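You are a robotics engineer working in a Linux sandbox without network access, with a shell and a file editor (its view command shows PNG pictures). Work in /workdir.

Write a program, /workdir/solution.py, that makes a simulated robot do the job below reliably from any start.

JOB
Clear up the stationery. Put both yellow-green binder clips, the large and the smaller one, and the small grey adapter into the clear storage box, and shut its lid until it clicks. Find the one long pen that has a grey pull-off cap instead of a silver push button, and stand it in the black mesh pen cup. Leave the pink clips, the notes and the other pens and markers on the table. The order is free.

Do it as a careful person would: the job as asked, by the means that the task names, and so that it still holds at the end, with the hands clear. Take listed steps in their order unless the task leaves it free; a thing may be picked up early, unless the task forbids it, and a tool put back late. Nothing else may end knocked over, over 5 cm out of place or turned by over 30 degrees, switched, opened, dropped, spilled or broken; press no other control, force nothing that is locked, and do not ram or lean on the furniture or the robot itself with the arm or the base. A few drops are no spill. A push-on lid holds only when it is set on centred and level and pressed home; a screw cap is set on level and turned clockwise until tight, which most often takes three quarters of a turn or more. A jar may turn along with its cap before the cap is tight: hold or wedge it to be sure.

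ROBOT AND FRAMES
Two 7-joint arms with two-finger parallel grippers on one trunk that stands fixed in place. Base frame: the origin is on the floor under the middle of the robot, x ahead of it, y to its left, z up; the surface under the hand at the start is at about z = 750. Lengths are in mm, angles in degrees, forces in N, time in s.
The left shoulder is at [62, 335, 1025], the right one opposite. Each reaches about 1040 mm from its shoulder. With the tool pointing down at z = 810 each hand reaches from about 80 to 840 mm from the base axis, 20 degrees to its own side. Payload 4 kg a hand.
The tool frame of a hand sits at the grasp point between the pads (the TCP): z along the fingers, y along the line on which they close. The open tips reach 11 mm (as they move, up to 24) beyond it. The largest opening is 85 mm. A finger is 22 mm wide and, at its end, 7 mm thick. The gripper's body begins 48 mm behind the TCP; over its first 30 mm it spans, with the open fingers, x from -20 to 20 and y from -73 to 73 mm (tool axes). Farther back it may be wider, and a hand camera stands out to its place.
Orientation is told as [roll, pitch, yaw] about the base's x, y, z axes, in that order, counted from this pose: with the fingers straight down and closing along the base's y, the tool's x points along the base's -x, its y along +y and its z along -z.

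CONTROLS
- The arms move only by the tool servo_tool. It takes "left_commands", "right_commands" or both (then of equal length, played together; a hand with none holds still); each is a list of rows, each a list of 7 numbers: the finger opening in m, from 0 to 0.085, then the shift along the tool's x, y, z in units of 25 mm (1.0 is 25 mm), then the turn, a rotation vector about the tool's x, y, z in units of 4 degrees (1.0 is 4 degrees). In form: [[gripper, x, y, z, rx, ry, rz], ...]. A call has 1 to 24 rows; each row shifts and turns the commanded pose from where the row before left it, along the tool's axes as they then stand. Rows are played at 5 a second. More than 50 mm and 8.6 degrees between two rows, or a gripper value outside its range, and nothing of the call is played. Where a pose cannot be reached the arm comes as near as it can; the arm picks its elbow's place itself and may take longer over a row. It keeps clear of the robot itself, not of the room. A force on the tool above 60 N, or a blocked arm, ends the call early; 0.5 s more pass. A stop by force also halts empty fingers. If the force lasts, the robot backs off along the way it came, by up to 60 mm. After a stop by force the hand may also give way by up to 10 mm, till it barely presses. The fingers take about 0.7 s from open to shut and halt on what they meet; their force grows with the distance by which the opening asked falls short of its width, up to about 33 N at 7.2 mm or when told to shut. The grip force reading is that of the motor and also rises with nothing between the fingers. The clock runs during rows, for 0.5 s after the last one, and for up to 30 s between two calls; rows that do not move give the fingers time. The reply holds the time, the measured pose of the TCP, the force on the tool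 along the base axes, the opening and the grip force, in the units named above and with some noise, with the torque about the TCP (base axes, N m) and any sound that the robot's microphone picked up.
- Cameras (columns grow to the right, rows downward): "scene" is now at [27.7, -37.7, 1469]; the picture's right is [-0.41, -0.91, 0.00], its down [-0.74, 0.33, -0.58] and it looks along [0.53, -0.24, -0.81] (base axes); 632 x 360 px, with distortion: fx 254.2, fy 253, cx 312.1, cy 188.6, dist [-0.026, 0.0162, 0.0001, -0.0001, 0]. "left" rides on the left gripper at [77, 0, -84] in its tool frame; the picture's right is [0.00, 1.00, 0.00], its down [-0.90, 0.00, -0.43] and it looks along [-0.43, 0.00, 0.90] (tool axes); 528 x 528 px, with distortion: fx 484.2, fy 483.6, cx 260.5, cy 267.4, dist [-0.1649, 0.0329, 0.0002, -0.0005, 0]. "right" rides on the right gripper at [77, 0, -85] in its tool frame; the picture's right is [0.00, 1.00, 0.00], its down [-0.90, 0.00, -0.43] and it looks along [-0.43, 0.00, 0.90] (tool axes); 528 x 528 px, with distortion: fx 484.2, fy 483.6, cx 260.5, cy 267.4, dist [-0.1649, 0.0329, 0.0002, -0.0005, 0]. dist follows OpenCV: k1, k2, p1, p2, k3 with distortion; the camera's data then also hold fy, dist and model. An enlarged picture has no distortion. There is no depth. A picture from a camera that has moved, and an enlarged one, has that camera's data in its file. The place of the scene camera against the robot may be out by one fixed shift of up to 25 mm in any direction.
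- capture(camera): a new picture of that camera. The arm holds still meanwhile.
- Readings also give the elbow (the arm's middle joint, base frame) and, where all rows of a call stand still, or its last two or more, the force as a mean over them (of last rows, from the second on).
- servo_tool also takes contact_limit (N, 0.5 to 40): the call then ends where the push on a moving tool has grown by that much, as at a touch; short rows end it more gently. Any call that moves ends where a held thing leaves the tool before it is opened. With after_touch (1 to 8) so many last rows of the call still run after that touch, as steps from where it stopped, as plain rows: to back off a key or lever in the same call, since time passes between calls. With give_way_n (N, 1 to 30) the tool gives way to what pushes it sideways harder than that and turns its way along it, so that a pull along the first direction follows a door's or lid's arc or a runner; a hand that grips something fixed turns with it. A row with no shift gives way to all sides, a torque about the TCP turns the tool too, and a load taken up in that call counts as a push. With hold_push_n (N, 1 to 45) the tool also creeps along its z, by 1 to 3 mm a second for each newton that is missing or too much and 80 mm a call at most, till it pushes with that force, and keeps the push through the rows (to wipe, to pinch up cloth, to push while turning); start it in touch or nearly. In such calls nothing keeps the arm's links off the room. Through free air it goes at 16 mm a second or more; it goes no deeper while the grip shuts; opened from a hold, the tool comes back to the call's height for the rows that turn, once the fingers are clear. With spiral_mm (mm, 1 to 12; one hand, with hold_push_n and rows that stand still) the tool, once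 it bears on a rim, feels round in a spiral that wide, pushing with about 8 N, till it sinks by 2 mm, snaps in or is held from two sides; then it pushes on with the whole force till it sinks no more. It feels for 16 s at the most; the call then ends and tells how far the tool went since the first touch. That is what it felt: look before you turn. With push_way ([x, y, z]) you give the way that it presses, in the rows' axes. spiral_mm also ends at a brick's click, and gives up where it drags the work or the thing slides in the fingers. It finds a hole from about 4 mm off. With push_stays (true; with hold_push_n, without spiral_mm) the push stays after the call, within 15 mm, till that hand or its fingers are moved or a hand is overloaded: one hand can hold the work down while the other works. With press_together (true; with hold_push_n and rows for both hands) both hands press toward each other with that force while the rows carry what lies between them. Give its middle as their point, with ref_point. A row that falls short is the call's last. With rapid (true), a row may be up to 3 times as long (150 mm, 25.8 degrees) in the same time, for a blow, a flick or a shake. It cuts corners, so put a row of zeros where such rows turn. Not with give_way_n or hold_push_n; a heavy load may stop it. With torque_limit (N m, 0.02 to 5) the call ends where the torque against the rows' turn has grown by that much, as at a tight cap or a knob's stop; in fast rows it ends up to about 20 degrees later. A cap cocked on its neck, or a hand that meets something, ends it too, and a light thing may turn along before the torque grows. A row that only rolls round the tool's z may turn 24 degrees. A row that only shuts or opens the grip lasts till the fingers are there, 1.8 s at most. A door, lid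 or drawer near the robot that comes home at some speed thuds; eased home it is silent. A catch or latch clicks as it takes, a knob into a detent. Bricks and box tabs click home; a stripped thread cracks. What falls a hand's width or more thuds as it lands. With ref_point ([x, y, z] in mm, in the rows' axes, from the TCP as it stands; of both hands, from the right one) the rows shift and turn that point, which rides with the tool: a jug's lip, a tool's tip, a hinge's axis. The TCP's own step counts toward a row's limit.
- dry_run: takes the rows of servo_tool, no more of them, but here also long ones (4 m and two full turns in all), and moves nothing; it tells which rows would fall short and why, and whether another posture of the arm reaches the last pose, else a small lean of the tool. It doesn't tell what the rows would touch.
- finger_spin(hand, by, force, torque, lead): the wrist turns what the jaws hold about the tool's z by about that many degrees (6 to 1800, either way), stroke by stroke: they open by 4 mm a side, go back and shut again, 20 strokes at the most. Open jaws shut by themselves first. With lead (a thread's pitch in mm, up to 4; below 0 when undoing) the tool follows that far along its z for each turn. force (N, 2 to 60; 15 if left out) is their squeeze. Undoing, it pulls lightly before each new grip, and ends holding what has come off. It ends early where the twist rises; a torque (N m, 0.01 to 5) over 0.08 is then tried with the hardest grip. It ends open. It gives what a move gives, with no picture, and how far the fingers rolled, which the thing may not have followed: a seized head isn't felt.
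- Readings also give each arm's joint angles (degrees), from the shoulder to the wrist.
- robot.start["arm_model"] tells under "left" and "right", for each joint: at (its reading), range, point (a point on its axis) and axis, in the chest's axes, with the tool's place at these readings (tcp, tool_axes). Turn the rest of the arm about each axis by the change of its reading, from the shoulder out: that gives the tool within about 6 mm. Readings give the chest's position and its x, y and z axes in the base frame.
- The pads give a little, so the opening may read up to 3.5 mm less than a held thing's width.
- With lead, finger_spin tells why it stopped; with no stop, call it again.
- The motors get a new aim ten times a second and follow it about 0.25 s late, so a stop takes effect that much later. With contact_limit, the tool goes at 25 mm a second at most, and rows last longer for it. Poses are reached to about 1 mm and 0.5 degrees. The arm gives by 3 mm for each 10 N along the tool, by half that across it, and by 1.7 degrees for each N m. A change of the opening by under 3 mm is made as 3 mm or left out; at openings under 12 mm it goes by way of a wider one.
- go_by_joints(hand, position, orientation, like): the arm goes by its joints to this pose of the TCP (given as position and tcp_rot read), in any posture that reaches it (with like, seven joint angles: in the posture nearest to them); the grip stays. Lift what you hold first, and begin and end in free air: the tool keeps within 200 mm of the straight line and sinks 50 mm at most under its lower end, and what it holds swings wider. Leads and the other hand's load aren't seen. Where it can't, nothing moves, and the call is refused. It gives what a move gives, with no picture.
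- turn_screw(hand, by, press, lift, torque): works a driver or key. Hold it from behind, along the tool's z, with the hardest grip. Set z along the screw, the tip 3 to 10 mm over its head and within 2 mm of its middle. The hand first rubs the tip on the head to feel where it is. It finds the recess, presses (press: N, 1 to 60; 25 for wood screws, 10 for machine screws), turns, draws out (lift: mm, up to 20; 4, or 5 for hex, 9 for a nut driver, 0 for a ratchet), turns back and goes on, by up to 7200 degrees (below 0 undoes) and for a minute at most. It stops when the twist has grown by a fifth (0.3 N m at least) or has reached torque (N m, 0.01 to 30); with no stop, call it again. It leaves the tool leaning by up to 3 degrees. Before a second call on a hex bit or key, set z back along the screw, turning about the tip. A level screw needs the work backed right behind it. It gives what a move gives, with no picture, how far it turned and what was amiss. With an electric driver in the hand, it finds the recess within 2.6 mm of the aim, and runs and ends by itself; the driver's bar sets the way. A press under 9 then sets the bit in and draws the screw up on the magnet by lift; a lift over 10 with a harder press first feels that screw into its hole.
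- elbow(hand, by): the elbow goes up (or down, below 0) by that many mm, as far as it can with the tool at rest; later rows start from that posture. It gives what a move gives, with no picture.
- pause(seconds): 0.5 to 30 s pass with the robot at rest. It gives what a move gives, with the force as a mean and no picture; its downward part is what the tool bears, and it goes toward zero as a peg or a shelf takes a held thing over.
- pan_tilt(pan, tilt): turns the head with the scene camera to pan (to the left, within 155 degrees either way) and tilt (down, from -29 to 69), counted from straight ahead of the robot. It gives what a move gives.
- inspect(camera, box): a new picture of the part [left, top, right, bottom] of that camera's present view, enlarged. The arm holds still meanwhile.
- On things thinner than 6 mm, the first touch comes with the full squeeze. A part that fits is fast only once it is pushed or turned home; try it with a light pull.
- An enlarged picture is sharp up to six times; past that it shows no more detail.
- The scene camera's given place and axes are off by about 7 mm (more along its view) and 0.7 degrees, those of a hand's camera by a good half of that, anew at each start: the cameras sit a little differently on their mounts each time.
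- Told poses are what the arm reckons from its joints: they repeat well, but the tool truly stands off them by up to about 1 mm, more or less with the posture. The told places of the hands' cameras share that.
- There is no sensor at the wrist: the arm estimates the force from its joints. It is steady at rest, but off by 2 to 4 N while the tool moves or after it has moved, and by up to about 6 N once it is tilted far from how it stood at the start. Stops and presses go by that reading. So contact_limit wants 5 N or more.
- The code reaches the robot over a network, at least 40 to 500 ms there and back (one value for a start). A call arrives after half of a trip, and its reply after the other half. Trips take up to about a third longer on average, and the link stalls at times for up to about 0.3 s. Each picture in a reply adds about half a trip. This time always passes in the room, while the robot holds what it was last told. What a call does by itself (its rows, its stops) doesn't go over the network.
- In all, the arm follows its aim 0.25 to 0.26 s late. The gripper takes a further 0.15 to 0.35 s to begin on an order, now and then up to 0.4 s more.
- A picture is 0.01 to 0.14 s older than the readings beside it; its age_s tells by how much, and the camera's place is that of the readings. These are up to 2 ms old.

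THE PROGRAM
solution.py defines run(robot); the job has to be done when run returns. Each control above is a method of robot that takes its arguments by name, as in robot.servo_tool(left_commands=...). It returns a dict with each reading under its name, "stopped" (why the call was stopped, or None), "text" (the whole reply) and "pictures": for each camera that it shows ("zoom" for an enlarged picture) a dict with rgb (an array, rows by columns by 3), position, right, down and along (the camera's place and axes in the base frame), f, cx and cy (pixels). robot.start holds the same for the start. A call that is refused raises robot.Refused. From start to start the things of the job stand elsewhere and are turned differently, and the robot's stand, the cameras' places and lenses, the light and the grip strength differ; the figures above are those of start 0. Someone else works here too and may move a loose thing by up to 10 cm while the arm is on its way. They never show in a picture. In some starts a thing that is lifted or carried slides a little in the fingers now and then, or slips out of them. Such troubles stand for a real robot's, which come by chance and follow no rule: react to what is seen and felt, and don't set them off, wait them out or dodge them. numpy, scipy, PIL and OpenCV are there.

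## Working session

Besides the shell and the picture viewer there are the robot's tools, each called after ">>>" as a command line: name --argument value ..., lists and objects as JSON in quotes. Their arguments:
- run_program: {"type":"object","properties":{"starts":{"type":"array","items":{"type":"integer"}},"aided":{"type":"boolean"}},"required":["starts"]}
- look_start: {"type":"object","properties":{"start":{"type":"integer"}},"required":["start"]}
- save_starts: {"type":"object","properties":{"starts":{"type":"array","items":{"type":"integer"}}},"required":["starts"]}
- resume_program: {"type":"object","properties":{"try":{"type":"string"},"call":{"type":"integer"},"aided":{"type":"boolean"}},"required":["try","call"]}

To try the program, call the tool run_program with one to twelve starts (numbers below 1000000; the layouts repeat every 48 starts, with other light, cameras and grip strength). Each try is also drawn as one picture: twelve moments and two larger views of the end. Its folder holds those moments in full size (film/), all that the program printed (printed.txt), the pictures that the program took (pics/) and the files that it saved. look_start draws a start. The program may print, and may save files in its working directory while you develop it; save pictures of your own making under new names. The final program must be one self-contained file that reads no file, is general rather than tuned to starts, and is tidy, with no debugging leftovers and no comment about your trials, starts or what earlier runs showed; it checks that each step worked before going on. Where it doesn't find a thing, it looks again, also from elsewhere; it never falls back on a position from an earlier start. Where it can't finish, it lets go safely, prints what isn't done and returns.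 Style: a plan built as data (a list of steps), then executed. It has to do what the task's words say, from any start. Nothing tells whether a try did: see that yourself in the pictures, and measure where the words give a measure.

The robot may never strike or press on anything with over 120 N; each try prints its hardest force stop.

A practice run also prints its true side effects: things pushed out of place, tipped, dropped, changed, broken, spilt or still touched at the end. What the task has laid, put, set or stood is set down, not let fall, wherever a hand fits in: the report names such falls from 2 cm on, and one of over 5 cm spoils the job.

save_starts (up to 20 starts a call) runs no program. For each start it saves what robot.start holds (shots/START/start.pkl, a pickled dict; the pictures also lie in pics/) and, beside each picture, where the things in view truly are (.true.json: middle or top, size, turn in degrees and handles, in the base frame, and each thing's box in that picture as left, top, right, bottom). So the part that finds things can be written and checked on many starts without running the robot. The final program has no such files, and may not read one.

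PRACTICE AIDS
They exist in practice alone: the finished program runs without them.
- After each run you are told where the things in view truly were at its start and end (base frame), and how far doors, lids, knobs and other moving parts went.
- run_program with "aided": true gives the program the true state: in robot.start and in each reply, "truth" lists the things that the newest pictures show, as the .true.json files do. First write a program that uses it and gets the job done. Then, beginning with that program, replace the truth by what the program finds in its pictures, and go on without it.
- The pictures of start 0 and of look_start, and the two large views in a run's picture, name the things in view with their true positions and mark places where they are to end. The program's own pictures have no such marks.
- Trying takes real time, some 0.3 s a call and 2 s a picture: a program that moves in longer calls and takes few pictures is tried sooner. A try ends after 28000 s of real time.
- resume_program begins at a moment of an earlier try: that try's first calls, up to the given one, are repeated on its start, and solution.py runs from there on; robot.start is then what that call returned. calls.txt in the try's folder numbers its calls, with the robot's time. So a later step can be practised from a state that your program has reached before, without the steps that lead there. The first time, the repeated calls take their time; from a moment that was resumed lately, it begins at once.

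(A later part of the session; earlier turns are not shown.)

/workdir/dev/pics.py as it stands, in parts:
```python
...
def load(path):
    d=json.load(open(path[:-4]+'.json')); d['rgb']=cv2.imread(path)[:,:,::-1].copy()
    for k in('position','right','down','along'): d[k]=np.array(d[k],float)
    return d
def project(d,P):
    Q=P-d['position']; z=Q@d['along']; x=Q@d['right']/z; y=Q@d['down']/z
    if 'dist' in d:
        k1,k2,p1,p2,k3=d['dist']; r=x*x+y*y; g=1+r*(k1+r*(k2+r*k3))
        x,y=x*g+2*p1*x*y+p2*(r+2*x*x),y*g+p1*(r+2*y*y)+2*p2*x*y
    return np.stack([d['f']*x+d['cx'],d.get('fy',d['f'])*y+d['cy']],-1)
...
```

>>> run_program --starts '[1,3,9,12,14,15,16,22]' --aided true

```text
start 1: the program ran to its end; ended at 43 s after 36 calls; force stops 0; side effects: none; picture: runs/007_start1/film.png
truly, at the start (base frame, mm): large binder clip middle [400.0, 200.0, 754.0], turned -53.0 degrees; storage box middle [637.0, -93.0, 798.0], turned 114.0 degrees; medium binder clip middle [404.0, -237.0, 753.0], turned -78.0 degrees; adapter middle [331.0, -32.0, 756.0], turned 22.0 degrees; storage box lid middle [577.0, 39.0, 827.0], turned to 182.3 degrees (shut 0.0, open 182.0); capped pen middle [470.0, -235.0, 755.0], turned 0.0 degrees; pen cup middle [388.0, 101.0, 799.0], turned 84.0 degrees; medium green clip jaw middle [404.0, -238.0, 756.0], turned to -0.0 degrees (shut 0.0, open 36.0); pen cap middle [471.0, -179.0, 755.0], turned 0.0 degrees; upper medium green clip handle middle [409.0, -260.0, 754.0], turned to -0.0 degrees (shut 0.0, open 163.0); lower medium green clip handle middle [409.0, -260.0, 751.0], turned to -0.0 degrees (shut 0.0, open 163.0); large green clip jaw middle [401.0, 199.0, 758.0], turned to -0.0 degrees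 (shut 0.0, open 36.0); upper large green clip handle middle [418.0, 175.0, 754.0], turned to -0.0 degrees (shut 0.0, open 162.0)
truly, at the end (base frame, mm): large binder clip middle [400.0, 200.0, 754.0], turned -53.0 degrees; storage box middle [637.0, -93.0, 798.0], turned 114.0 degrees; adapter middle [331.0, -32.0, 756.0], turned 22.0 degrees; storage box lid middle [577.0, 39.0, 827.0], turned to 182.3 degrees (shut 0.0, open 182.0); capped pen middle [470.0, -235.0, 755.0], turned 0.0 degrees; pen cup middle [388.0, 101.0, 799.0], turned 84.0 degrees; medium green clip jaw middle [404.0, -238.0, 756.0], turned to -0.0 degrees (shut 0.0, open 36.0); large green clip jaw middle [401.0, 199.0, 758.0], turned to -0.0 degrees (shut 0.0, open 36.0); upper large green clip handle middle [418.0, 175.0, 754.0], turned to -0.0 degrees (shut 0.0, open 162.0); phone middle [640.0, -432.0, 754.0], turned 84.0 degrees; lower large green clip handle middle [418.0, 176.0, 752.0], turned to -0.0 degrees (shut 0.0, open 162.0); pen cap middle [471.0, -179.0, 755.0], turned 0.0 degrees
truly, parts that move: storage box lid turns from 0 (shut) to 182 (open) degrees: 182.3 at the start, 182.3 to 182.3 on the way, 182.3 at the end; medium green clip jaw turns from 0 (shut) to 36 (open) degrees: -0 at the start, -0 to -0 on the way, -0 at the end; upper medium green clip handle turns from 0 (shut) to 163 (open) degrees: -0 at the start, -0 to -0 on the way, -0 at the end; lower medium green clip handle turns from 0 (shut) to 163 (open) degrees: -0 at the start, -0 to -0 on the way, -0 at the end; large green clip jaw turns from 0 (shut) to 36 (open) degrees: -0 at the start, -0 to -0 on the way, -0 at the end; upper large green clip handle turns from 0 (shut) to 162 (open) degrees: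 -0 at the start, -0 to -0 on the way, -0 at the end; lower large green clip handle turns from 0 (shut) to 162 (open) degrees: -0 at the start, -0 to -0 on the way, -0 at the end; black pen button slides from 0 (shut) to 7 (open) mm: -0 at the start, -0 to -0 on the way, -0 at the end
left True None [ 380.  430. 1100.] [-0.2 -0.1  0.6] [-4.8, 2.9, 13.5, 93.5, -0.6, 83.8, 78.3] [-17.   3.   0.  94.   0.  83.  77.] 4.5 []
right True None [ 380. -430. 1100.] [-0.4 -0.1 -0.1] [4.6, 2.6, 23.7, 94.1, -1.1, 83.4, 79.1] [-17.   3.  -0.  94.  -0.  83.  77.] 9.2 []
right True None [ 629.  -14. 1133.] [0.1 0.1 0.1] [33.7, 39.5, 15.6, 35.5, -11.6, 90.8, 4.9] [29. 39. -0. 35. -0. 90.  0.] 16.9 []
right True None [ 679.  -75. 1016.] [-0.4 -0.2 -0.6] [26.2, 51.7, 15.5, 31.6, -12.6, 92.6, 4.7] [23. 52. -0. 31.  0. 92.  0.] 19.6 []
right True None [354.  -6. 906.] [-0.5 -0.4 -0.1] [53.4, 26.0, 8.3, 100.8, -4.6, 53.6, 5.4] [ 48.  26.  -0. 100.  -0.  54.   0.] 23.4 []
right True None [ 504. -227.  905.] [ 0.3 -0.2  0.3] [28.3, 29.0, 22.6, 97.5, -12.8, 56.1, 12.7] [14. 28. -0. 97. -0. 55.  0.] 26.8 []
right True None [ 437. -227.  903.] [ 0.  -0.4 -0.7] [30.8, 21.9, 21.0, 109.8, -10.0, 50.3, 11.3] [ 16.  21.  -0. 110.  -0.  49.   0.] 29.5 []
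right True None [ 380. -430. 1100.] [ 0.1  0.  -0.2] [-18.7, 3.0, -1.3, 93.5, 0.1, 83.3, 77.3] [-17.   3.  -0.  94.  -0.  83.  77.] 32.8 []
left True None [432. 187. 904.] [-0.  -0.9  0.1] [21.6, 22.0, 1.0, 107.8, -0.5, 50.2, 1.5] [ 22.  22.   0. 108.   0.  50.  -0.] 36.0 []
left True None [430.  71. 985.] [-0.2 -1.2  0.7] [33.3, 22.7, -2.5, 89.3, 1.2, 68.1, -0.5] [36. 23.  0. 90.  0. 68. -0.] 38.6 []
left True None [ 380.  430. 1100.] [-0.1 -0.1  0.9] [-5.5, 2.8, 12.8, 93.6, -0.6, 83.7, 78.3] [-17.   3.   0.  94.   0.  83.  77.] 42.5 []

start 3: the program ran to its end; ended at 40 s after 36 calls; force stops 0; side effects: none; picture: runs/007_start3/film.png
truly, at the start (base frame, mm): large binder clip middle [523.0, -71.0, 754.0], turned 160.0 degrees; storage box middle [691.0, -137.0, 798.0], turned -130.0 degrees; medium binder clip middle [427.0, 46.0, 753.0], turned 91.0 degrees; adapter middle [472.0, -174.0, 756.0], turned 68.0 degrees; storage box lid middle [599.0, -249.0, 827.0], turned to 182.3 degrees (shut 0.0, open 182.0); capped pen middle [520.0, -185.0, 755.0], turned 0.0 degrees; pen cup middle [471.0, 435.0, 799.0], turned -64.0 degrees; upper medium green clip handle middle [427.0, 70.0, 754.0], turned to -0.0 degrees (shut 0.0, open 163.0); medium green clip jaw middle [427.0, 47.0, 756.0], turned to -0.0 degrees (shut 0.0, open 36.0); lower medium green clip handle middle [427.0, 70.0, 751.0], turned to -0.0 degrees (shut 0.0, open 163.0); upper large green clip handle middle [495.0, -61.0, 754.0], turned to -0.0 degrees (shut 0.0, open 162.0); lower large green clip handle middle [495.0, -62.0, 752.0], turned to -0.0 degrees (shut 0.0, open 162.0); large green clip jaw middle [522.0, -71.0, 758.0], turned to -0.0 degrees (shut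 0.0, open 36.0); black pen button middle [672.0, 128.0, 756.0], slid to -0.0 (shut 0.0, open 7.0); pen cap middle [521.0, -129.0, 755.0], turned 0.0 degrees; memo note middle [707.0, 143.0, 750.0], its own corners [[688.0, 93.0, 750.0], [757.0, 124.0, 750.0], [727.0, 193.0, 750.0], [657.0, 163.0, 750.0]], 100% lying open
truly, at the end (base frame, mm): storage box middle [691.0, -137.0, 798.0], turned -130.0 degrees; adapter middle [472.0, -174.0, 756.0], turned 68.0 degrees; storage box lid middle [599.0, -249.0, 827.0], turned to 182.3 degrees (shut 0.0, open 182.0); capped pen middle [520.0, -185.0, 755.0], turned 0.0 degrees; pen cup middle [471.0, 435.0, 799.0], turned -64.0 degrees
truly, parts that move: storage box lid turns from 0 (shut) to 182 (open) degrees: 182.3 at the start, 182.3 to 182.3 on the way, 182.3 at the end; upper medium green clip handle turns from 0 (shut) to 163 (open) degrees: -0 at the start, -0 to -0 on the way, -0 at the end; medium green clip jaw turns from 0 (shut) to 36 (open) degrees: -0 at the start, -0 to -0 on the way, -0 at the end; lower medium green clip handle turns from 0 (shut) to 163 (open) degrees: -0 at the start, -0 to -0 on the way, -0 at the end; upper large green clip handle turns from 0 (shut) to 162 (open) degrees: -0 at the start, -0 to -0 on the way, -0 at the end; lower large green clip handle turns from 0 (shut) to 162 (open) degrees: -0 at the start, -0 to -0 on the way, -0 at the end; large green clip jaw turns from 0 (shut) to 36 (open) degrees: -0 at the start, -0 to -0 on the way, -0 at the end; black pen button slides from 0 (shut) to 7 (open) mm: -0 at the start, -0 to -0 on the way, -0 at the end
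left True None [ 380.  430. 1100.] [-0.4  0.1 -0.1] [-12.8, 3.0, 5.3, 93.5, -0.4, 83.5, 77.9] [-17.   3.   0.  94.   0.  84.  77.] 4.4 []
right True None [ 380. -430. 1100.] [-0.2 -0.2  0. ] [-7.3, 2.9, 11.1, 93.6, -0.6, 83.6, 78.6] [-17.   3.  -0.  94.  -0.  84.  77.] 8.8 []
right True None [ 670. -187. 1133.] [0.2 0.1 0.2] [16.7, 34.3, 9.1, 44.9, -6.0, 86.0, 3.6] [14. 34. -0. 45.  0. 86.  0.] 14.6 []
right True None [ 717. -129. 1019.] [ 0.3 -0.4  0.4] [19.1, 49.5, 7.7, 35.6, -6.4, 85.2, 2.8] [17. 49. -0. 36.  0. 85.  0.] 17.0 []
right True None [ 504. -161.  906.] [ 0.  -0.1  0.1] [25.0, 30.2, 6.6, 93.2, -3.9, 56.8, 4.2] [21. 30. -0. 93. -0. 57.  0.] 20.0 []
right True None [ 553. -174.  905.] [ 0.7 -0.3  0.9] [21.6, 35.2, 7.2, 84.0, -4.8, 61.1, 4.5] [18. 35. -0. 84. -0. 61.  0.] 22.2 []
right True None [553. -54. 904.] [ 0.6 -0.3  0.6] [31.7, 41.3, 4.9, 72.5, -3.5, 66.3, 3.1] [30. 41. -0. 72. -0. 66.  0.] 24.6 []
right True None [ 380. -430. 1100.] [-0.3  0.3  1. ] [-7.2, 2.8, 10.9, 93.6, -0.5, 83.6, 78.3] [-17.   3.  -0.  94.  -0.  84.  77.] 28.6 []
left True None [454.  24. 903.] [-0.3 -0.  -1.3] [31.8, 33.9, -9.4, 88.1, 6.3, 58.6, -4.6] [38. 33.  0. 88.  0. 59. -0.] 32.4 []
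left True None [522. 447. 985.] [-0.   0.5 -0.8] [-8.6, 25.6, 8.7, 85.1, -3.9, 69.6, 4.3] [-14.  25.   0.  85.   0.  69.  -0.] 36.4 []
left True None [ 380.  430. 1100.] [-0.9 -0.4 -0.7] [-18.9, 2.9, -1.3, 93.7, 0.0, 83.2, 77.9] [-17.   3.   0.  94.   0.  84.  77.] 39.8 []

start 9: the program ran to its end; ended at 41 s after 36 calls; force stops 0; side effects: none; picture: runs/007_start9/film.png
truly, at the start (base frame, mm): large binder clip middle [730.0, -9.0, 754.0], turned -115.0 degrees; storage box middle [621.0, -130.0, 798.0], turned 0.0 degrees; medium binder clip middle [484.0, 48.0, 753.0], turned 122.0 degrees; adapter middle [653.0, -292.0, 756.0], turned -19.0 degrees; storage box lid middle [766.0, -130.0, 827.0], turned to 182.3 degrees (shut 0.0, open 182.0); capped pen middle [470.0, -235.0, 755.0], turned 0.0 degrees; pen cup middle [547.0, 328.0, 799.0], turned -69.0 degrees; upper medium green clip handle middle [471.0, 68.0, 754.0], turned to -0.0 degrees (shut 0.0, open 163.0); medium green clip jaw middle [483.0, 49.0, 756.0], turned to -0.0 degrees (shut 0.0, open 36.0); lower medium green clip handle middle [471.0, 68.0, 751.0], turned to -0.0 degrees (shut 0.0, open 163.0); black pen button middle [622.0, 78.0, 756.0], slid to -0.0 (shut 0.0, open 7.0); memo note middle [657.0, 93.0, 750.0], its own corners [[638.0, 43.0, 750.0], [708.0, 74.0, 750.0], [677.0, 143.0, 750.0], [607.0, 113.0, 750.0]], 100% lying open; memo note middle [646.0, 195.0, 750.0], its own corners [[678.0, 152.0, 750.0], [690.0, 227.0, 750.0], [614.0, 239.0, 750.0], [603.0, 164.0, 750.0]], 100% lying open; gel pen middle [688.0, 108.0, 755.0], turned 113.0 degrees; medium pink clip jaw middle [704.0, 135.0, 756.0], turned to -0.0 degrees (shut 0.0, open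 36.0); small pink clip jaw middle [654.0, 246.0, 755.0], turned to -0.0 degrees (shut 0.0, open 36.0)
truly, at the end (base frame, mm): large binder clip middle [730.0, -9.0, 754.0], turned -115.0 degrees; storage box middle [621.0, -130.0, 798.0], turned 0.0 degrees; adapter middle [653.0, -292.0, 756.0], turned -19.0 degrees; storage box lid middle [766.0, -130.0, 827.0], turned to 182.3 degrees (shut 0.0, open 182.0); capped pen middle [470.0, -235.0, 755.0], turned 0.0 degrees; pen cup middle [547.0, 328.0, 799.0], turned -69.0 degrees; phone middle [640.0, -432.0, 754.0], turned 84.0 degrees; pen cap middle [471.0, -179.0, 755.0], turned 0.0 degrees
truly, parts that move: storage box lid turns from 0 (shut) to 182 (open) degrees: 182.3 at the start, 182.3 to 182.3 on the way, 182.3 at the end; upper medium green clip handle turns from 0 (shut) to 163 (open) degrees: -0 at the start, -0 to -0 on the way, -0 at the end; medium green clip jaw turns from 0 (shut) to 36 (open) degrees: -0 at the start, -0 to -0 on the way, -0 at the end; lower medium green clip handle turns from 0 (shut) to 163 (open) degrees: -0 at the start, -0 to -0 on the way, -0 at the end; black pen button slides from 0 (shut) to 7 (open) mm: -0 at the start, -0 to -0 on the way, -0 at the end; medium pink clip jaw turns from 0 (shut) to 36 (open) degrees: -0 at the start, -0 to -0 on the way, -0 at the end; small pink clip jaw turns from 0 (shut) to 36 (open) degrees: -0 at the start, -0 to -0 on the way, -0 at the end; upper large green clip handle turns from 0 (shut) to 162 (open) degrees: -0 at the start, -0 to -0 on the way, -0 at the end
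left True None [ 380.  430. 1100.] [-0.3  0.2 -0.9] [-8.9, 2.8, 9.4, 93.8, -0.6, 83.3, 78.5] [-17.   3.   0.  94.   0.  83.  77.] 4.4 []
right True None [ 380. -430. 1100.] [-0.1  0.1  0.3] [19.7, 2.4, 39.3, 94.5, -1.3, 83.4, 79.7] [-17.   2.  -0.  94.  -0.  83.  77.] 8.8 []
right True None [ 691. -131. 1134.] [ 0.4 -0.4  0.1] [31.8, 38.2, 39.1, 43.6, -28.0, 84.3, 12.7] [18. 36. -0. 44. -0. 81.  0.] 15.1 []
right True None [ 664. -114. 1016.] [-0.4 -0.2  0.5] [31.6, 47.4, 35.5, 44.4, -26.6, 89.0, 12.3] [20. 45. -0. 45.  0. 85.  0.] 17.1 []
right True None [ 688. -290.  906.] [ 0.6 -0.3  0.3] [18.5, 53.6, 38.7, 54.5, -30.8, 80.5, 16.9] [ 4. 50. -0. 55. -0. 75.  0.] 19.8 []
right True None [ 504. -227.  905.] [-0.4 -0.1 -0.4] [39.3, 31.8, 39.7, 98.1, -23.0, 58.6, 22.0] [14. 28. -0. 98. -0. 55.  0.] 22.7 []
right True None [725. -11. 908.] [1.1 1.2 1.1] [36.1, 57.6, 33.0, 44.6, -31.4, 68.7, 13.6] [26. 55. -0. 45. -0. 65.  0.] 26.1 []
right True None [ 380. -430. 1100.] [-0.4 -0.2  0. ] [18.1, 2.6, 38.3, 94.4, -1.9, 83.5, 80.2] [-17.   2.  -0.  94.  -0.  83.  77.] 30.9 []
left True None [513.  28. 903.] [-0.5 -0.3 -0.7] [32.8, 38.7, -1.1, 78.1, 0.6, 63.1, 0.4] [34. 39.  0. 78.  0. 64.  0.] 34.7 []
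left True None [599. 327. 985.] [-0.3  0.3 -0.7] [4.9, 33.8, 8.5, 71.3, -4.8, 75.2, 4.2] [ 1. 34.  0. 71.  0. 75. -0.] 38.1 []
left True None [ 380.  430. 1100.] [-0.4 -0.3 -0.6] [-15.2, 2.9, 2.5, 93.7, -0.2, 83.2, 78.0] [-17.   3.   0.  94.   0.  83.  77.] 41.2 []

start 12: the program ran to its end; ended at 46 s after 36 calls; force stops 0; side effects: none; picture: runs/007_start12/film.png
truly, at the start (base frame, mm): large binder clip middle [404.0, 67.0, 754.0], turned 104.0 degrees; storage box middle [662.0, -65.0, 798.0], turned 79.0 degrees; medium binder clip middle [380.0, -55.0, 753.0], turned -4.0 degrees; adapter middle [447.0, -325.0, 756.0], turned -177.0 degrees; storage box lid middle [689.0, 78.0, 827.0], turned to 182.3 degrees (shut 0.0, open 182.0); capped pen middle [420.0, -235.0, 755.0], turned 0.0 degrees; pen cup middle [477.0, 357.0, 799.0], turned 8.0 degrees; large green clip jaw middle [403.0, 68.0, 758.0], turned to -0.0 degrees (shut 0.0, open 36.0); upper large green clip handle middle [396.0, 96.0, 754.0], turned to -0.0 degrees (shut 0.0, open 162.0); lower large green clip handle middle [396.0, 96.0, 752.0], turned to -0.0 degrees (shut 0.0, open 162.0); pen cap middle [421.0, -179.0, 755.0], turned 0.0 degrees; medium green clip jaw middle [381.0, -55.0, 756.0], turned to -0.0 degrees (shut 0.0, open 36.0)
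truly, at the end (base frame, mm): storage box middle [662.0, -65.0, 798.0], turned 79.0 degrees; adapter middle [447.0, -325.0, 756.0], turned -177.0 degrees; storage box lid middle [689.0, 78.0, 827.0], turned to 182.3 degrees (shut 0.0, open 182.0); capped pen middle [420.0, -235.0, 755.0], turned 0.0 degrees; pen cup middle [477.0, 357.0, 799.0], turned 8.0 degrees; phone middle [590.0, -432.0, 754.0], turned 84.0 degrees; pen cap middle [421.0, -179.0, 755.0], turned 0.0 degrees; black pen refill middle [610.0, 281.0, 753.0], slid to -0.0 (shut 0.0, open 7.0)
truly, parts that move: storage box lid turns from 0 (shut) to 182 (open) degrees: 182.3 at the start, 182.3 to 182.3 on the way, 182.3 at the end; large green clip jaw turns from 0 (shut) to 36 (open) degrees: -0 at the start, -0 to -0 on the way, -0 at the end; upper large green clip handle turns from 0 (shut) to 162 (open) degrees: -0 at the start, -0 to -0 on the way, -0 at the end; lower large green clip handle turns from 0 (shut) to 162 (open) degrees: -0 at the start, -0 to -0 on the way, -0 at the end; medium green clip jaw turns from 0 (shut) to 36 (open) degrees: -0 at the start, -0 to -0 on the way, -0 at the end; black pen refill slides from 0 (shut) to 7 (open) mm: -0 at the start, -0 to -0 on the way, -0 at the end; black pen button slides from 0 (shut) to 7 (open) mm: -0 at the start, -0 to -0 on the way, -0 at the end; medium pink clip jaw turns from 0 (shut) to 36 (open) degrees: -0 at the start, -0 to -0 on the way, -0 at the end
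left True None [ 380.  430. 1100.] [-0.8  0.2  0.1] [-4.9, 2.7, 13.3, 93.8, -0.4, 83.6, 78.2] [-17.   3.   0.  94.   0.  84.  77.] 4.5 []
right True None [ 380. -430. 1100.] [-0.6 -0.2 -0.5] [4.7, 2.7, 23.6, 94.1, -0.9, 83.4, 78.8] [-17.   3.  -0.  94.  -0.  84.  77.] 9.2 []
right True None [ 674.    5. 1134.] [-0.3  0.8 -0.8] [32.4, 44.8, 16.3, 26.8, -13.5, 89.4, 4.2] [29. 45. -0. 27. -0. 89.  0.] 17.2 []
right True None [ 687.  -54. 1019.] [-0.6 -0.  -1. ] [28.5, 48.8, 16.0, 38.1, -13.0, 84.1, 5.8] [24. 49. -0. 37.  0. 84.  0.] 19.8 []
right True None [ 482. -324.  906.] [-0.9 -0.8 -0.4] [18.6, 25.3, 25.3, 104.3, -13.3, 53.3, 13.9] [  1.  24.  -0. 104.  -0.  52.   0.] 23.6 []
right True None [ 454. -226.  905.] [-0.4  0.1  0.4] [28.4, 23.3, 18.7, 106.6, -9.4, 51.9, 10.3] [ 16.  23.  -0. 107.  -0.  51.   0.] 26.4 []
right True None [406. -32. 903.] [-0.2 -0.  -0.8] [46.9, 28.5, 9.3, 97.3, -5.4, 54.7, 5.6] [41. 29. -0. 97. -0. 55.  0.] 29.7 []
right True None [ 380. -430. 1100.] [-0.9 -0.7 -0.5] [6.7, 2.6, 26.1, 94.2, -1.3, 83.5, 79.7] [-17.   3.  -0.  94.  -0.  84.  77.] 34.2 []
left True None [431.  46. 904.] [-0.7  0.2 -0.5] [35.5, 29.7, -3.0, 94.7, 2.1, 55.6, -1.3] [38. 30.  0. 94.  0. 56. -0.] 38.3 []
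left True None [529. 360. 985.] [-0.   0.7 -0.4] [3.5, 24.9, 11.3, 86.4, -5.3, 69.4, 5.4] [-3. 24.  0. 87.  0. 69. -0.] 42.0 []
left True None [ 380.  430. 1100.] [-0.9  0.  -0.6] [-12.1, 2.9, 5.9, 93.7, -0.3, 83.4, 78.1] [-17.   3.   0.  94.   0.  84.  77.] 45.7 []

start 14: the program ran to its end; ended at 41 s after 36 calls; force stops 0; side effects: none; picture: runs/007_start14/film.png
truly, at the start (base frame, mm): large binder clip middle [362.0, 224.0, 754.0], turned 116.0 degrees; storage box middle [736.0, -117.0, 798.0], turned 169.0 degrees; medium binder clip middle [355.0, -194.0, 753.0], turned -131.0 degrees; adapter middle [548.0, -361.0, 756.0], turned -63.0 degrees; storage box lid middle [593.0, -90.0, 827.0], turned to 182.3 degrees (shut 0.0, open 182.0); capped pen middle [470.0, -235.0, 755.0], turned 0.0 degrees; pen cup middle [457.0, 392.0, 799.0], turned 129.0 degrees; large green clip jaw middle [362.0, 226.0, 758.0], turned to -0.0 degrees (shut 0.0, open 36.0); upper large green clip handle middle [349.0, 251.0, 754.0], turned to -0.0 degrees (shut 0.0, open 162.0); lower large green clip handle middle [349.0, 251.0, 752.0], turned to -0.0 degrees (shut 0.0, open 162.0)
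truly, at the end (base frame, mm): storage box middle [736.0, -117.0, 798.0], turned 169.0 degrees; adapter middle [548.0, -361.0, 756.0], turned -63.0 degrees; storage box lid middle [593.0, -90.0, 827.0], turned to 182.3 degrees (shut 0.0, open 182.0); capped pen middle [470.0, -235.0, 755.0], turned 0.0 degrees; pen cup middle [457.0, 392.0, 799.0], turned 129.0 degrees; upper large green clip handle middle [349.0, 251.0, 754.0], turned to -0.0 degrees (shut 0.0, open 162.0); lower large green clip handle middle [349.0, 251.0, 752.0], turned to -0.0 degrees (shut 0.0, open 162.0); large green clip jaw middle [362.0, 226.0, 758.0], turned to -0.0 degrees (shut 0.0, open 36.0); medium green clip jaw middle [354.0, -195.0, 756.0], turned to -0.0 degrees (shut 0.0, open 36.0); phone middle [640.0, -432.0, 754.0], turned 84.0 degrees; pen cap middle [471.0, -179.0, 755.0], turned 0.0 degrees
truly, parts that move: storage box lid turns from 0 (shut) to 182 (open) degrees: 182.3 at the start, 182.3 to 182.3 on the way, 182.3 at the end; large green clip jaw turns from 0 (shut) to 36 (open) degrees: -0 at the start, -0 to -0 on the way, -0 at the end; upper large green clip handle turns from 0 (shut) to 162 (open) degrees: -0 at the start, -0 to -0 on the way, -0 at the end; lower large green clip handle turns from 0 (shut) to 162 (open) degrees: -0 at the start, -0 to -0 on the way, -0 at the end; upper medium green clip handle turns from 0 (shut) to 163 (open) degrees: -0 at the start, -0 to -0 on the way, -0 at the end; medium green clip jaw turns from 0 (shut) to 36 (open) degrees: -0 at the start, -0 to -0 on the way, -0 at the end; lower medium green clip handle turns from 0 (shut) to 163 (open) degrees: -0 at the start, -0 to -0 on the way, -0 at the end; black pen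 button slides from 0 (shut) to 7 (open) mm: -0 at the start, -0 to -0 on the way, -0 at the end
left True None [ 380.  430. 1100.] [-0.4  0.3  0.2] [8.2, 2.8, 27.7, 94.0, -1.4, 83.8, 79.6] [-17.   2.   0.  94.   0.  84.  77.] 4.5 []
right True None [ 380. -430. 1100.] [-0.3 -0.4  0. ] [3.1, 2.7, 22.2, 94.0, -1.1, 83.5, 79.3] [-17.   3.  -0.  94.  -0.  84.  77.] 9.1 []
right True None [ 689.  -94. 1133.] [ 0.5  0.1 -1.2] [24.7, 44.4, 18.4, 26.5, -15.0, 95.0, 4.5] [21. 44. -0. 26. -0. 95.  0.] 16.2 []
right True None [ 743. -115. 1021.] [ 0.7 -0.6 -0.9] [22.3, 50.3, 17.7, 35.7, -15.3, 80.3, 6.0] [18. 50. -0. 36. -0. 79.  0.] 18.5 []
right True None [ 583. -363.  906.] [-0.2 -0.2 -0.3] [10.5, 37.1, 24.2, 83.1, -16.1, 63.2, 13.6] [-3. 36. -0. 83. -0. 61.  0.] 22.0 []
right True None [ 504. -227.  905.] [-0.5 -0.6 -0.8] [26.3, 28.8, 19.7, 97.6, -11.4, 55.7, 11.4] [14. 28. -0. 97. -0. 55.  0.] 24.8 []
right True None [ 386. -179.  903.] [ 0.5 -0.3 -0.9] [35.8, 17.9, 14.2, 115.4, -5.8, 47.4, 7.3] [ 26.  18.  -0. 115.  -0.  47.  -0.] 27.5 []
right True None [ 380. -430. 1100.] [-0.5 -0.7 -0.4] [8.9, 2.7, 28.3, 94.1, -1.3, 83.6, 79.5] [-17.   3.  -0.  94.  -0.  84.  77.] 31.1 []
left True None [395. 212. 904.] [-1.   0.2  0.1] [39.3, 17.6, 25.1, 116.5, -9.8, 47.8, 11.6] [ 20.  17.   0. 116.   0.  47.  -0.] 34.1 []
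left True None [508. 400. 985.] [-0.2  0.9 -0.2] [16.1, 25.2, 37.3, 90.3, -15.9, 70.0, 16.0] [-8. 22.  0. 90.  0. 68. -0.] 37.1 []
left True None [ 380.  430. 1100.] [-0.9  0.8  0.6] [8.9, 2.7, 28.3, 94.0, -1.2, 83.8, 79.3] [-17.   2.   0.  94.   0.  84.  77.] 40.8 []

start 15: the program ran to its end; ended at 39 s after 36 calls; force stops 0; side effects: none; picture: runs/007_start15/film.png
truly, at the start (base frame, mm): large binder clip middle [611.0, 269.0, 754.0], turned 130.0 degrees; storage box middle [651.0, -136.0, 798.0], turned -101.0 degrees; medium binder clip middle [691.0, -3.0, 753.0], turned 111.0 degrees; adapter middle [411.0, 4.0, 756.0], turned 156.0 degrees; storage box lid middle [624.0, -279.0, 827.0], turned to 182.3 degrees (shut 0.0, open 182.0); capped pen middle [470.0, -235.0, 755.0], turned 0.0 degrees; pen cup middle [496.0, 401.0, 799.0], turned -173.0 degrees
truly, at the end (base frame, mm): large binder clip middle [611.0, 269.0, 754.0], turned 130.0 degrees; storage box middle [651.0, -136.0, 798.0], turned -101.0 degrees; medium binder clip middle [691.0, -3.0, 753.0], turned 111.0 degrees; adapter middle [411.0, 4.0, 756.0], turned 156.0 degrees; storage box lid middle [624.0, -279.0, 827.0], turned to 182.3 degrees (shut 0.0, open 182.0); capped pen middle [470.0, -235.0, 755.0], turned 0.0 degrees; pen cup middle [496.0, 401.0, 799.0], turned -173.0 degrees; upper large green clip handle middle [592.0, 292.0, 754.0], turned to -0.0 degrees (shut 0.0, open 162.0); lower large green clip handle middle [592.0, 292.0, 752.0], turned to -0.0 degrees (shut 0.0, open 162.0); phone middle [640.0, -432.0, 754.0], turned 84.0 degrees; pen cap middle [471.0, -179.0, 755.0], turned 0.0 degrees; large green clip jaw middle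 [610.0, 270.0, 758.0], turned to -0.0 degrees (shut 0.0, open 36.0)
truly, parts that move: storage box lid turns from 0 (shut) to 182 (open) degrees: 182.3 at the start, 182.3 to 182.3 on the way, 182.3 at the end; upper large green clip handle turns from 0 (shut) to 162 (open) degrees: -0 at the start, -0 to -0 on the way, -0 at the end; lower large green clip handle turns from 0 (shut) to 162 (open) degrees: -0 at the start, -0 to -0 on the way, -0 at the end; large green clip jaw turns from 0 (shut) to 36 (open) degrees: -0 at the start, -0 to -0 on the way, -0 at the end; medium green clip jaw turns from 0 (shut) to 36 (open) degrees: -0 at the start, -0 to -0 on the way, -0 at the end; upper medium green clip handle turns from 0 (shut) to 163 (open) degrees: -0 at the start, -0 to -0 on the way, -0 at the end; lower medium green clip handle turns from 0 (shut) to 163 (open) degrees: -0 at the start, -0 to -0 on the way, -0 at the end; black pen button slides from 0 (shut) to 7 (open) mm: -0 at the start, -0 to -0 on the way, -0 at the end
left True None [ 380.  430. 1100.] [ 0.3  0.1 -0.4] [-13.2, 3.2, 4.8, 93.4, -0.4, 83.7, 78.2] [-17.   3.   0.  94.   0.  83.  77.] 4.3 []
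right True None [ 380. -430. 1100.] [ 0.2  0.3 -0.2] [12.9, 2.9, 32.8, 94.0, -1.7, 83.8, 80.0] [-17.   3.  -0.  94.  -0.  83.  77.] 8.6 []
right True None [ 690. -196. 1130.] [ 0.   0.5 -0. ] [18.9, 45.3, 31.8, 25.3, -25.2, 102.3, 6.9] [ 12.  44.  -0.  26.   0. 100.   0.] 13.8 []
right True None [ 695. -121. 1016.] [ 0.   0.7 -0.1] [26.2, 52.6, 31.9, 32.2, -25.9, 94.1, 8.9] [19. 51. -0. 33. -0. 91.  0.] 15.9 []
right True None [ 504. -227.  905.] [-0.   1.5 -0.6] [36.6, 30.9, 35.3, 98.0, -20.5, 57.6, 19.6] [14. 28. -0. 97. -0. 55.  0.] 18.6 []
right True None [698.   1. 907.] [0.2 1.5 0.1] [35.8, 58.1, 27.5, 41.1, -24.9, 74.4, 10.1] [28. 57. -0. 41. -0. 72.  0.] 21.8 []
right True None [ 380. -430. 1100.] [-0.7  0.8  0.2] [14.9, 2.6, 34.8, 94.3, -1.8, 83.7, 80.1] [-17.   3.  -0.  94.  -0.  83.  77.] 26.2 []
left True None [436. -20. 906.] [ 0.3 -0.8 -1.5] [35.8, 35.7, -11.6, 84.4, 7.7, 60.7, -5.5] [43. 35.  0. 84.  0. 61. -0.] 29.9 []
left True None [646. 265. 904.] [ 0.2 -0.  -1.1] [5.9, 44.7, -0.6, 66.1, 0.4, 69.3, 0.4] [ 7. 44.  0. 66.  0. 69. -0.] 33.1 []
left True None [547. 409. 985.] [-0.5 -0.3 -0.6] [-7.1, 27.7, 3.6, 81.5, -1.8, 70.9, 2.2] [-9. 28.  0. 82.  0. 71. -0.] 35.5 []
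left True None [ 380.  430. 1100.] [ 0. -1. -1.] [-22.2, 3.3, -5.0, 93.4, 0.2, 83.4, 77.3] [-17.   3.   0.  94.   0.  83.  77.] 38.8 []

start 16: the program ran to its end; ended at 51 s after 36 calls; force stops 0; side effects: none; picture: runs/007_start16/film.png
truly, at the start (base frame, mm): storage box middle [593.0, -179.0, 798.0], turned 170.0 degrees; medium binder clip middle [335.0, -70.0, 753.0], turned -168.0 degrees; adapter middle [377.0, -351.0, 756.0], turned 112.0 degrees; storage box lid middle [450.0, -153.0, 827.0], turned to 182.3 degrees (shut 0.0, open 182.0); capped pen middle [420.0, -235.0, 755.0], turned 0.0 degrees; pen cup middle [400.0, 307.0, 799.0], turned -60.0 degrees; pen cap middle [421.0, -179.0, 755.0], turned 0.0 degrees; black pen button middle [572.0, 78.0, 756.0], slid to -0.0 (shut 0.0, open 7.0); memo note middle [607.0, 93.0, 750.0], its own corners [[588.0, 43.0, 750.0], [657.0, 74.0, 750.0], [627.0, 143.0, 750.0], [557.0, 113.0, 750.0]], 100% lying open; medium green clip jaw middle [334.0, -70.0, 756.0], turned to -0.0 degrees (shut 0.0, open 36.0); gel pen middle [638.0, 108.0, 755.0], turned 113.0 degrees; upper medium green clip handle middle [312.0, -75.0, 754.0], turned to -0.0 degrees (shut 0.0, open 163.0); lower medium green clip handle middle [312.0, -75.0, 751.0], turned to -0.0 degrees (shut 0.0, open 163.0); memo note middle [596.0, 195.0, 750.0], its own corners [[628.0, 152.0, 750.0], [639.0, 227.0, 750.0], [564.0, 239.0, 750.0], [553.0, 164.0, 750.0]], 100% lying open; large green clip jaw middle [293.0, 194.0, 758.0], turned to -0.0 degrees (shut 0.0, open 36.0); medium pink clip jaw middle [654.0, 135.0, 756.0], turned to -0.0 degrees (shut 0.0, open 36.0)
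truly, at the end (base frame, mm): large binder clip middle [294.0, 193.0, 754.0], turned 140.0 degrees; storage box middle [593.0, -179.0, 798.0], turned 170.0 degrees; adapter middle [377.0, -351.0, 756.0], turned 112.0 degrees; storage box lid middle [450.0, -153.0, 827.0], turned to 182.3 degrees (shut 0.0, open 182.0); capped pen middle [420.0, -235.0, 755.0], turned 0.0 degrees; pen cup middle [400.0, 307.0, 799.0], turned -60.0 degrees; phone middle [590.0, -432.0, 754.0], turned 84.0 degrees; upper large green clip handle middle [271.0, 212.0, 754.0], turned to -0.0 degrees (shut 0.0, open 162.0); large green clip jaw middle [293.0, 194.0, 758.0], turned to -0.0 degrees (shut 0.0, open 36.0); lower large green clip handle middle [271.0, 212.0, 752.0], turned to -0.0 degrees (shut 0.0, open 162.0); pen cap middle [421.0, -179.0, 755.0], turned 0.0 degrees; black pen refill middle [610.0, 281.0, 753.0], slid to -0.0 (shut 0.0, open 7.0)
truly, parts that move: storage box lid turns from 0 (shut) to 182 (open) degrees: 182.3 at the start, 182.3 to 182.3 on the way, 182.3 at the end; black pen button slides from 0 (shut) to 7 (open) mm: -0 at the start, -0 to -0 on the way, -0 at the end; medium green clip jaw turns from 0 (shut) to 36 (open) degrees: -0 at the start, -0 to -0 on the way, -0 at the end; upper medium green clip handle turns from 0 (shut) to 163 (open) degrees: -0 at the start, -0 to -0 on the way, -0 at the end; lower medium green clip handle turns from 0 (shut) to 163 (open) degrees: -0 at the start, -0 to -0 on the way, -0 at the end; large green clip jaw turns from 0 (shut) to 36 (open) degrees: -0 at the start, -0 to -0 on the way, -0 at the end; medium pink clip jaw turns from 0 (shut) to 36 (open) degrees: -0 at the start, -0 to -0 on the way,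 -0 at the end; black pen refill slides from 0 (shut) to 7 (open) mm: -0 at the start, -0 to -0 on the way, -0 at the end
left True None [ 380.  430. 1100.] [-0.6  0.4 -0.3] [1.0, 2.7, 19.9, 94.0, -0.9, 83.6, 78.8] [-17.   3.   0.  94.   0.  84.  77.] 4.8 []
right True None [ 380. -430. 1100.] [-0.3 -0.2 -0.2] [-54.9, 5.4, -41.2, 92.3, 3.8, 83.6, 73.4] [-17.   3.  -0.  93.  -0.  84.  77.] 9.8 []
right True None [ 598. -138. 1124.] [-0.3 -0.1 -1. ] [6.4, 37.4, -34.9, 44.7, 22.0, 97.6, -10.5] [20. 35. -0. 44. -0. 96.  0.] 19.2 []
right True None [ 655. -161. 1011.] [ 0.1 -0.2 -1.2] [5.3, 49.7, -33.1, 42.0, 24.8, 93.1, -10.6] [16. 47. -0. 41. -0. 92.  0.] 22.4 []
right True None [ 412. -353.  906.] [-0.6 -0.5 -0.9] [-29.5, 20.3, -33.0, 115.0, 14.8, 48.9, -14.9] [ -3.  17.  -0. 115.  -0.  48.   0.] 26.8 []
right True None [ 454. -226.  905.] [ 0.7  0.9 -0.6] [-11.7, 28.2, -37.7, 105.1, 21.1, 54.0, -20.4] [ 15.  23.  -0. 105.  -0.  51.   0.] 30.4 []
right True None [360. -46. 903.] [ 0.6 -0.4 -1.3] [11.9, 31.5, -46.0, 104.3, 27.3, 55.7, -26.0] [ 43.  24.  -0. 104.  -0.  51.   0.] 34.6 []
right True None [ 380. -430. 1100.] [ 0.  -0.4 -0.2] [-57.4, 5.6, -43.7, 92.3, 3.8, 83.5, 73.2] [-17.   3.  -0.  93.  -0.  84.  77.] 39.8 []
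left True None [324. 175. 904.] [-0.4 -0.5  0. ] [26.6, 11.9, -4.6, 123.4, 1.5, 44.9, -0.7] [ 32.  12.   0. 124.   0.  45.  -0.] 43.4 []
left True None [452. 303. 985.] [ 0.4  0.9 -0.1] [12.3, 15.1, 11.2, 100.9, -3.4, 64.5, 4.8] [  5.  15.   0. 101.   0.  64.  -0.] 46.9 []
left True None [ 380.  430. 1100.] [-0.3 -0.9  0.2] [-5.2, 2.8, 13.1, 93.7, -0.6, 83.6, 78.4] [-17.   3.   0.  94.   0.  84.  77.] 50.9 []

start 22: the program ran to its end; ended at 48 s after 36 calls; force stops 0; side effects: none; picture: runs/007_start22/film.png
truly, at the start (base frame, mm): large binder clip middle [732.0, 21.0, 754.0], turned -138.0 degrees; storage box middle [829.0, -188.0, 798.0], turned 4.0 degrees; medium binder clip middle [365.0, 76.0, 753.0], turned 37.0 degrees; adapter middle [358.0, -75.0, 756.0], turned 135.0 degrees; storage box lid middle [974.0, -178.0, 827.0], turned to 182.3 degrees (shut 0.0, open 182.0); capped pen middle [470.0, -235.0, 755.0], turned 0.0 degrees; pen cup middle [551.0, 299.0, 799.0], turned 2.0 degrees; medium green clip jaw middle [365.0, 77.0, 756.0], turned to -0.0 degrees (shut 0.0, open 36.0); upper medium green clip handle middle [383.0, 90.0, 754.0], turned to -0.0 degrees (shut 0.0, open 163.0); lower medium green clip handle middle [383.0, 90.0, 751.0], turned to -0.0 degrees (shut 0.0, open 163.0)
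truly, at the end (base frame, mm): large binder clip middle [732.0, 21.0, 754.0], turned -138.0 degrees; storage box middle [829.0, -188.0, 798.0], turned 4.0 degrees; adapter middle [358.0, -75.0, 756.0], turned 135.0 degrees; storage box lid middle [974.0, -178.0, 827.0], turned to 182.3 degrees (shut 0.0, open 182.0); capped pen middle [470.0, -235.0, 755.0], turned 0.0 degrees; pen cup middle [551.0, 299.0, 799.0], turned 2.0 degrees; phone middle [640.0, -432.0, 754.0], turned 84.0 degrees; pen cap middle [471.0, -179.0, 755.0], turned 0.0 degrees
truly, parts that move: storage box lid turns from 0 (shut) to 182 (open) degrees: 182.3 at the start, 182.3 to 182.3 on the way, 182.3 at the end; medium green clip jaw turns from 0 (shut) to 36 (open) degrees: -0 at the start, -0 to -0 on the way, -0 at the end; upper medium green clip handle turns from 0 (shut) to 163 (open) degrees: -0 at the start, -0 to -0 on the way, -0 at the end; lower medium green clip handle turns from 0 (shut) to 163 (open) degrees: -0 at the start, -0 to -0 on the way, -0 at the end; upper large green clip handle turns from 0 (shut) to 162 (open) degrees: -0 at the start, -0 to -0 on the way, -0 at the end; large green clip jaw turns from 0 (shut) to 36 (open) degrees: -0 at the start, -0 to -0 on the way, -0 at the end; lower large green clip handle turns from 0 (shut) to 162 (open) degrees: -0 at the start, -0 to -0 on the way, -0 at the end; black pen button slides from 0 (shut) to 7 (open) mm: -0 at the start, -0 to -0 on the way, -0 at the end
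left True None [ 380.  430. 1100.] [-0.3 -0.1 -0.1] [0.6, 2.6, 19.4, 94.0, -0.9, 83.4, 78.6] [-17.   3.   0.  94.   0.  83.  77.] 4.6 []
right True None [ 380. -430. 1100.] [-0.5  0.   0.2] [46.5, 3.4, 69.3, 95.1, -3.4, 83.5, 83.2] [-18.   2.  -0.  94.  -0.  83.  78.] 9.4 []
right True None [ 817. -198. 1123.] [-0.5  0.6  0.2] [29.7, 48.2, 63.5, 43.6, -55.6, 71.6, 20.3] [10. 41. -0. 44. -0. 61.  0.] 17.4 []
right True None [ 817. -190. 1020.] [-0.4  0.3  0.2] [19.9, 60.2, 58.1, 23.2, -54.1, 86.2, 10.6] [11. 56. -0. 25. -0. 79.  0.] 20.2 []
right True None [384. -52. 906.] [-0.3 -0.3 -0.3] [81.7, 36.7, 64.4, 104.1, -37.1, 63.7, 37.2] [ 41.  25.  -0. 103.  -0.  52.   0.] 24.8 []
right True None [ 504. -227.  905.] [-0.1 -0.9  0.4] [52.5, 41.4, 66.2, 98.6, -40.9, 68.1, 38.2] [13. 28. -0. 98. -0. 54.  0.] 28.3 []
right True None [ 380. -430. 1100.] [-0.7 -0.5 -0.1] [48.9, 4.3, 73.0, 95.0, -4.3, 83.8, 84.6] [-18.   2.  -0.  94.  -0.  83.  78.] 32.1 []
left True None [739.  18. 908.] [0.7 0.3 0.3] [27.5, 63.9, 15.4, 25.8, -14.7, 80.8, 4.1] [25. 64.  0. 25. -0. 81. -0.] 36.9 []
left True None [391.  53. 903.] [ 0.1 -0.3  0.2] [48.9, 25.8, 12.8, 102.1, -6.7, 52.9, 7.3] [ 41.  26.   0. 102.   0.  53.  -0.] 40.9 []
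left True None [603. 295. 985.] [ 0.   0.4 -0.1] [16.9, 35.7, 25.3, 70.0, -15.0, 77.5, 11.5] [ 4. 34.  0. 70.  0. 76. -0.] 44.7 []
left True None [ 380.  430. 1100.] [-0.7  0.   0. ] [1.0, 2.6, 20.2, 94.0, -1.3, 83.6, 79.1] [-17.   3.   0.  94.   0.  83.  77.] 48.3 []
```

```bash
cd /workdir; ls runs/007_start22 runs/007_start22/pics | tr '\n' ' '; cat >> dev/pics.py <<'E'

def mosaic(pics,z=752,x=(180,1150),y=(-600,650),s=1.0):
    X,Y=np.meshgrid(np.arange(x[1],x[0],-1/s),np.arange(y[1],y[0],-1/s),indexing='ij')
    P=np.stack([X,Y,np.full_like(X,z)],-1); out=np.zeros(X.shape+(3,),np.uint8); best=np.zeros(X.shape)
    for d in pics:
        uv=project(d,P).astype(np.float32); h,w=d['rgb'].shape[:2]
        m=np.minimum(np.minimum(uv[...,0],w-1-uv[...,0]),np.minimum(uv[...,1],h-1-uv[...,1]))
        im=cv2.remap(d['rgb'],uv[...,0],uv[...,1],cv2.INTER_LINEAR); k=m>best; out[k]=im[k]; best[k]=m[k]
    return out
E
cd dev; python3 - <<'E'
from pics import *
import glob
ims=[]
for s in (3,9,15,22,16,12):
    P=[load(f) for f in sorted(glob.glob(f'../runs/007_start{s}/pics/*zoom.png'))]
    print([round(p['f']) for p in P],[p['rgb'].shape for p in P])
    ims.append(cv2.resize(mosaic(P)[:,:,::-1],None,fx=.62,fy=.62,interpolation=cv2.INTER_AREA))
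cv2.imwrite('../viz/a.png',np.vstack([np.hstack(ims[i:i+2]) for i in (0,2,4)]))
E
```

```text
runs/007_start22: calls.txt film film.png pics printed.txt solution.py truth.json  runs/007_start22/pics: 000_left.json 000_left.png 000_right.json 000_right.png 000_scene.json 000_scene.png 007_scene.json 007_scene.png 008_zoom.json 008_zoom.png 009_zoom.json 009_zoom.png 010_zoom.json 010_zoom.png 011_zoom.json 011_zoom.png 012_zoom.json 012_zoom.png 016_right.json 016_right.png 019_right.json 019_right.png 023_right.json 023_right.png 026_right.json 026_right.png 032_left.json 032_left.png 036_left.json 036_left.png 040_left.json 040_left.png [722, 724, 722, 773, 773] [(357, 632, 3), (357, 632, 3), (357, 632, 3), (357, 632, 3), (357, 632, 3)]
[720, 721, 719, 771, 770] [(357, 632, 3), (357, 632, 3), (357, 632, 3), (357, 632, 3), (357, 632, 3)]
[724, 725, 724, 775, 768] [(357, 632, 3), (357, 632, 3), (357, 632, 3), (357, 632, 3), (357, 632, 3)]
[718, 719, 718, 771, 771] [(357, 632, 3), (357, 632, 3), (357, 632, 3), (357, 632, 3), (357, 632, 3)]
[722, 723, 721, 771, 770] [(357, 632, 3), (357, 632, 3), (357, 632, 3), (357, 632, 3), (357, 632, 3)]
[721, 722, 727, 773, 772] [(357, 632, 3), (357, 632, 3), (357, 632, 3), (357, 632, 3), (357, 632, 3)]
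```

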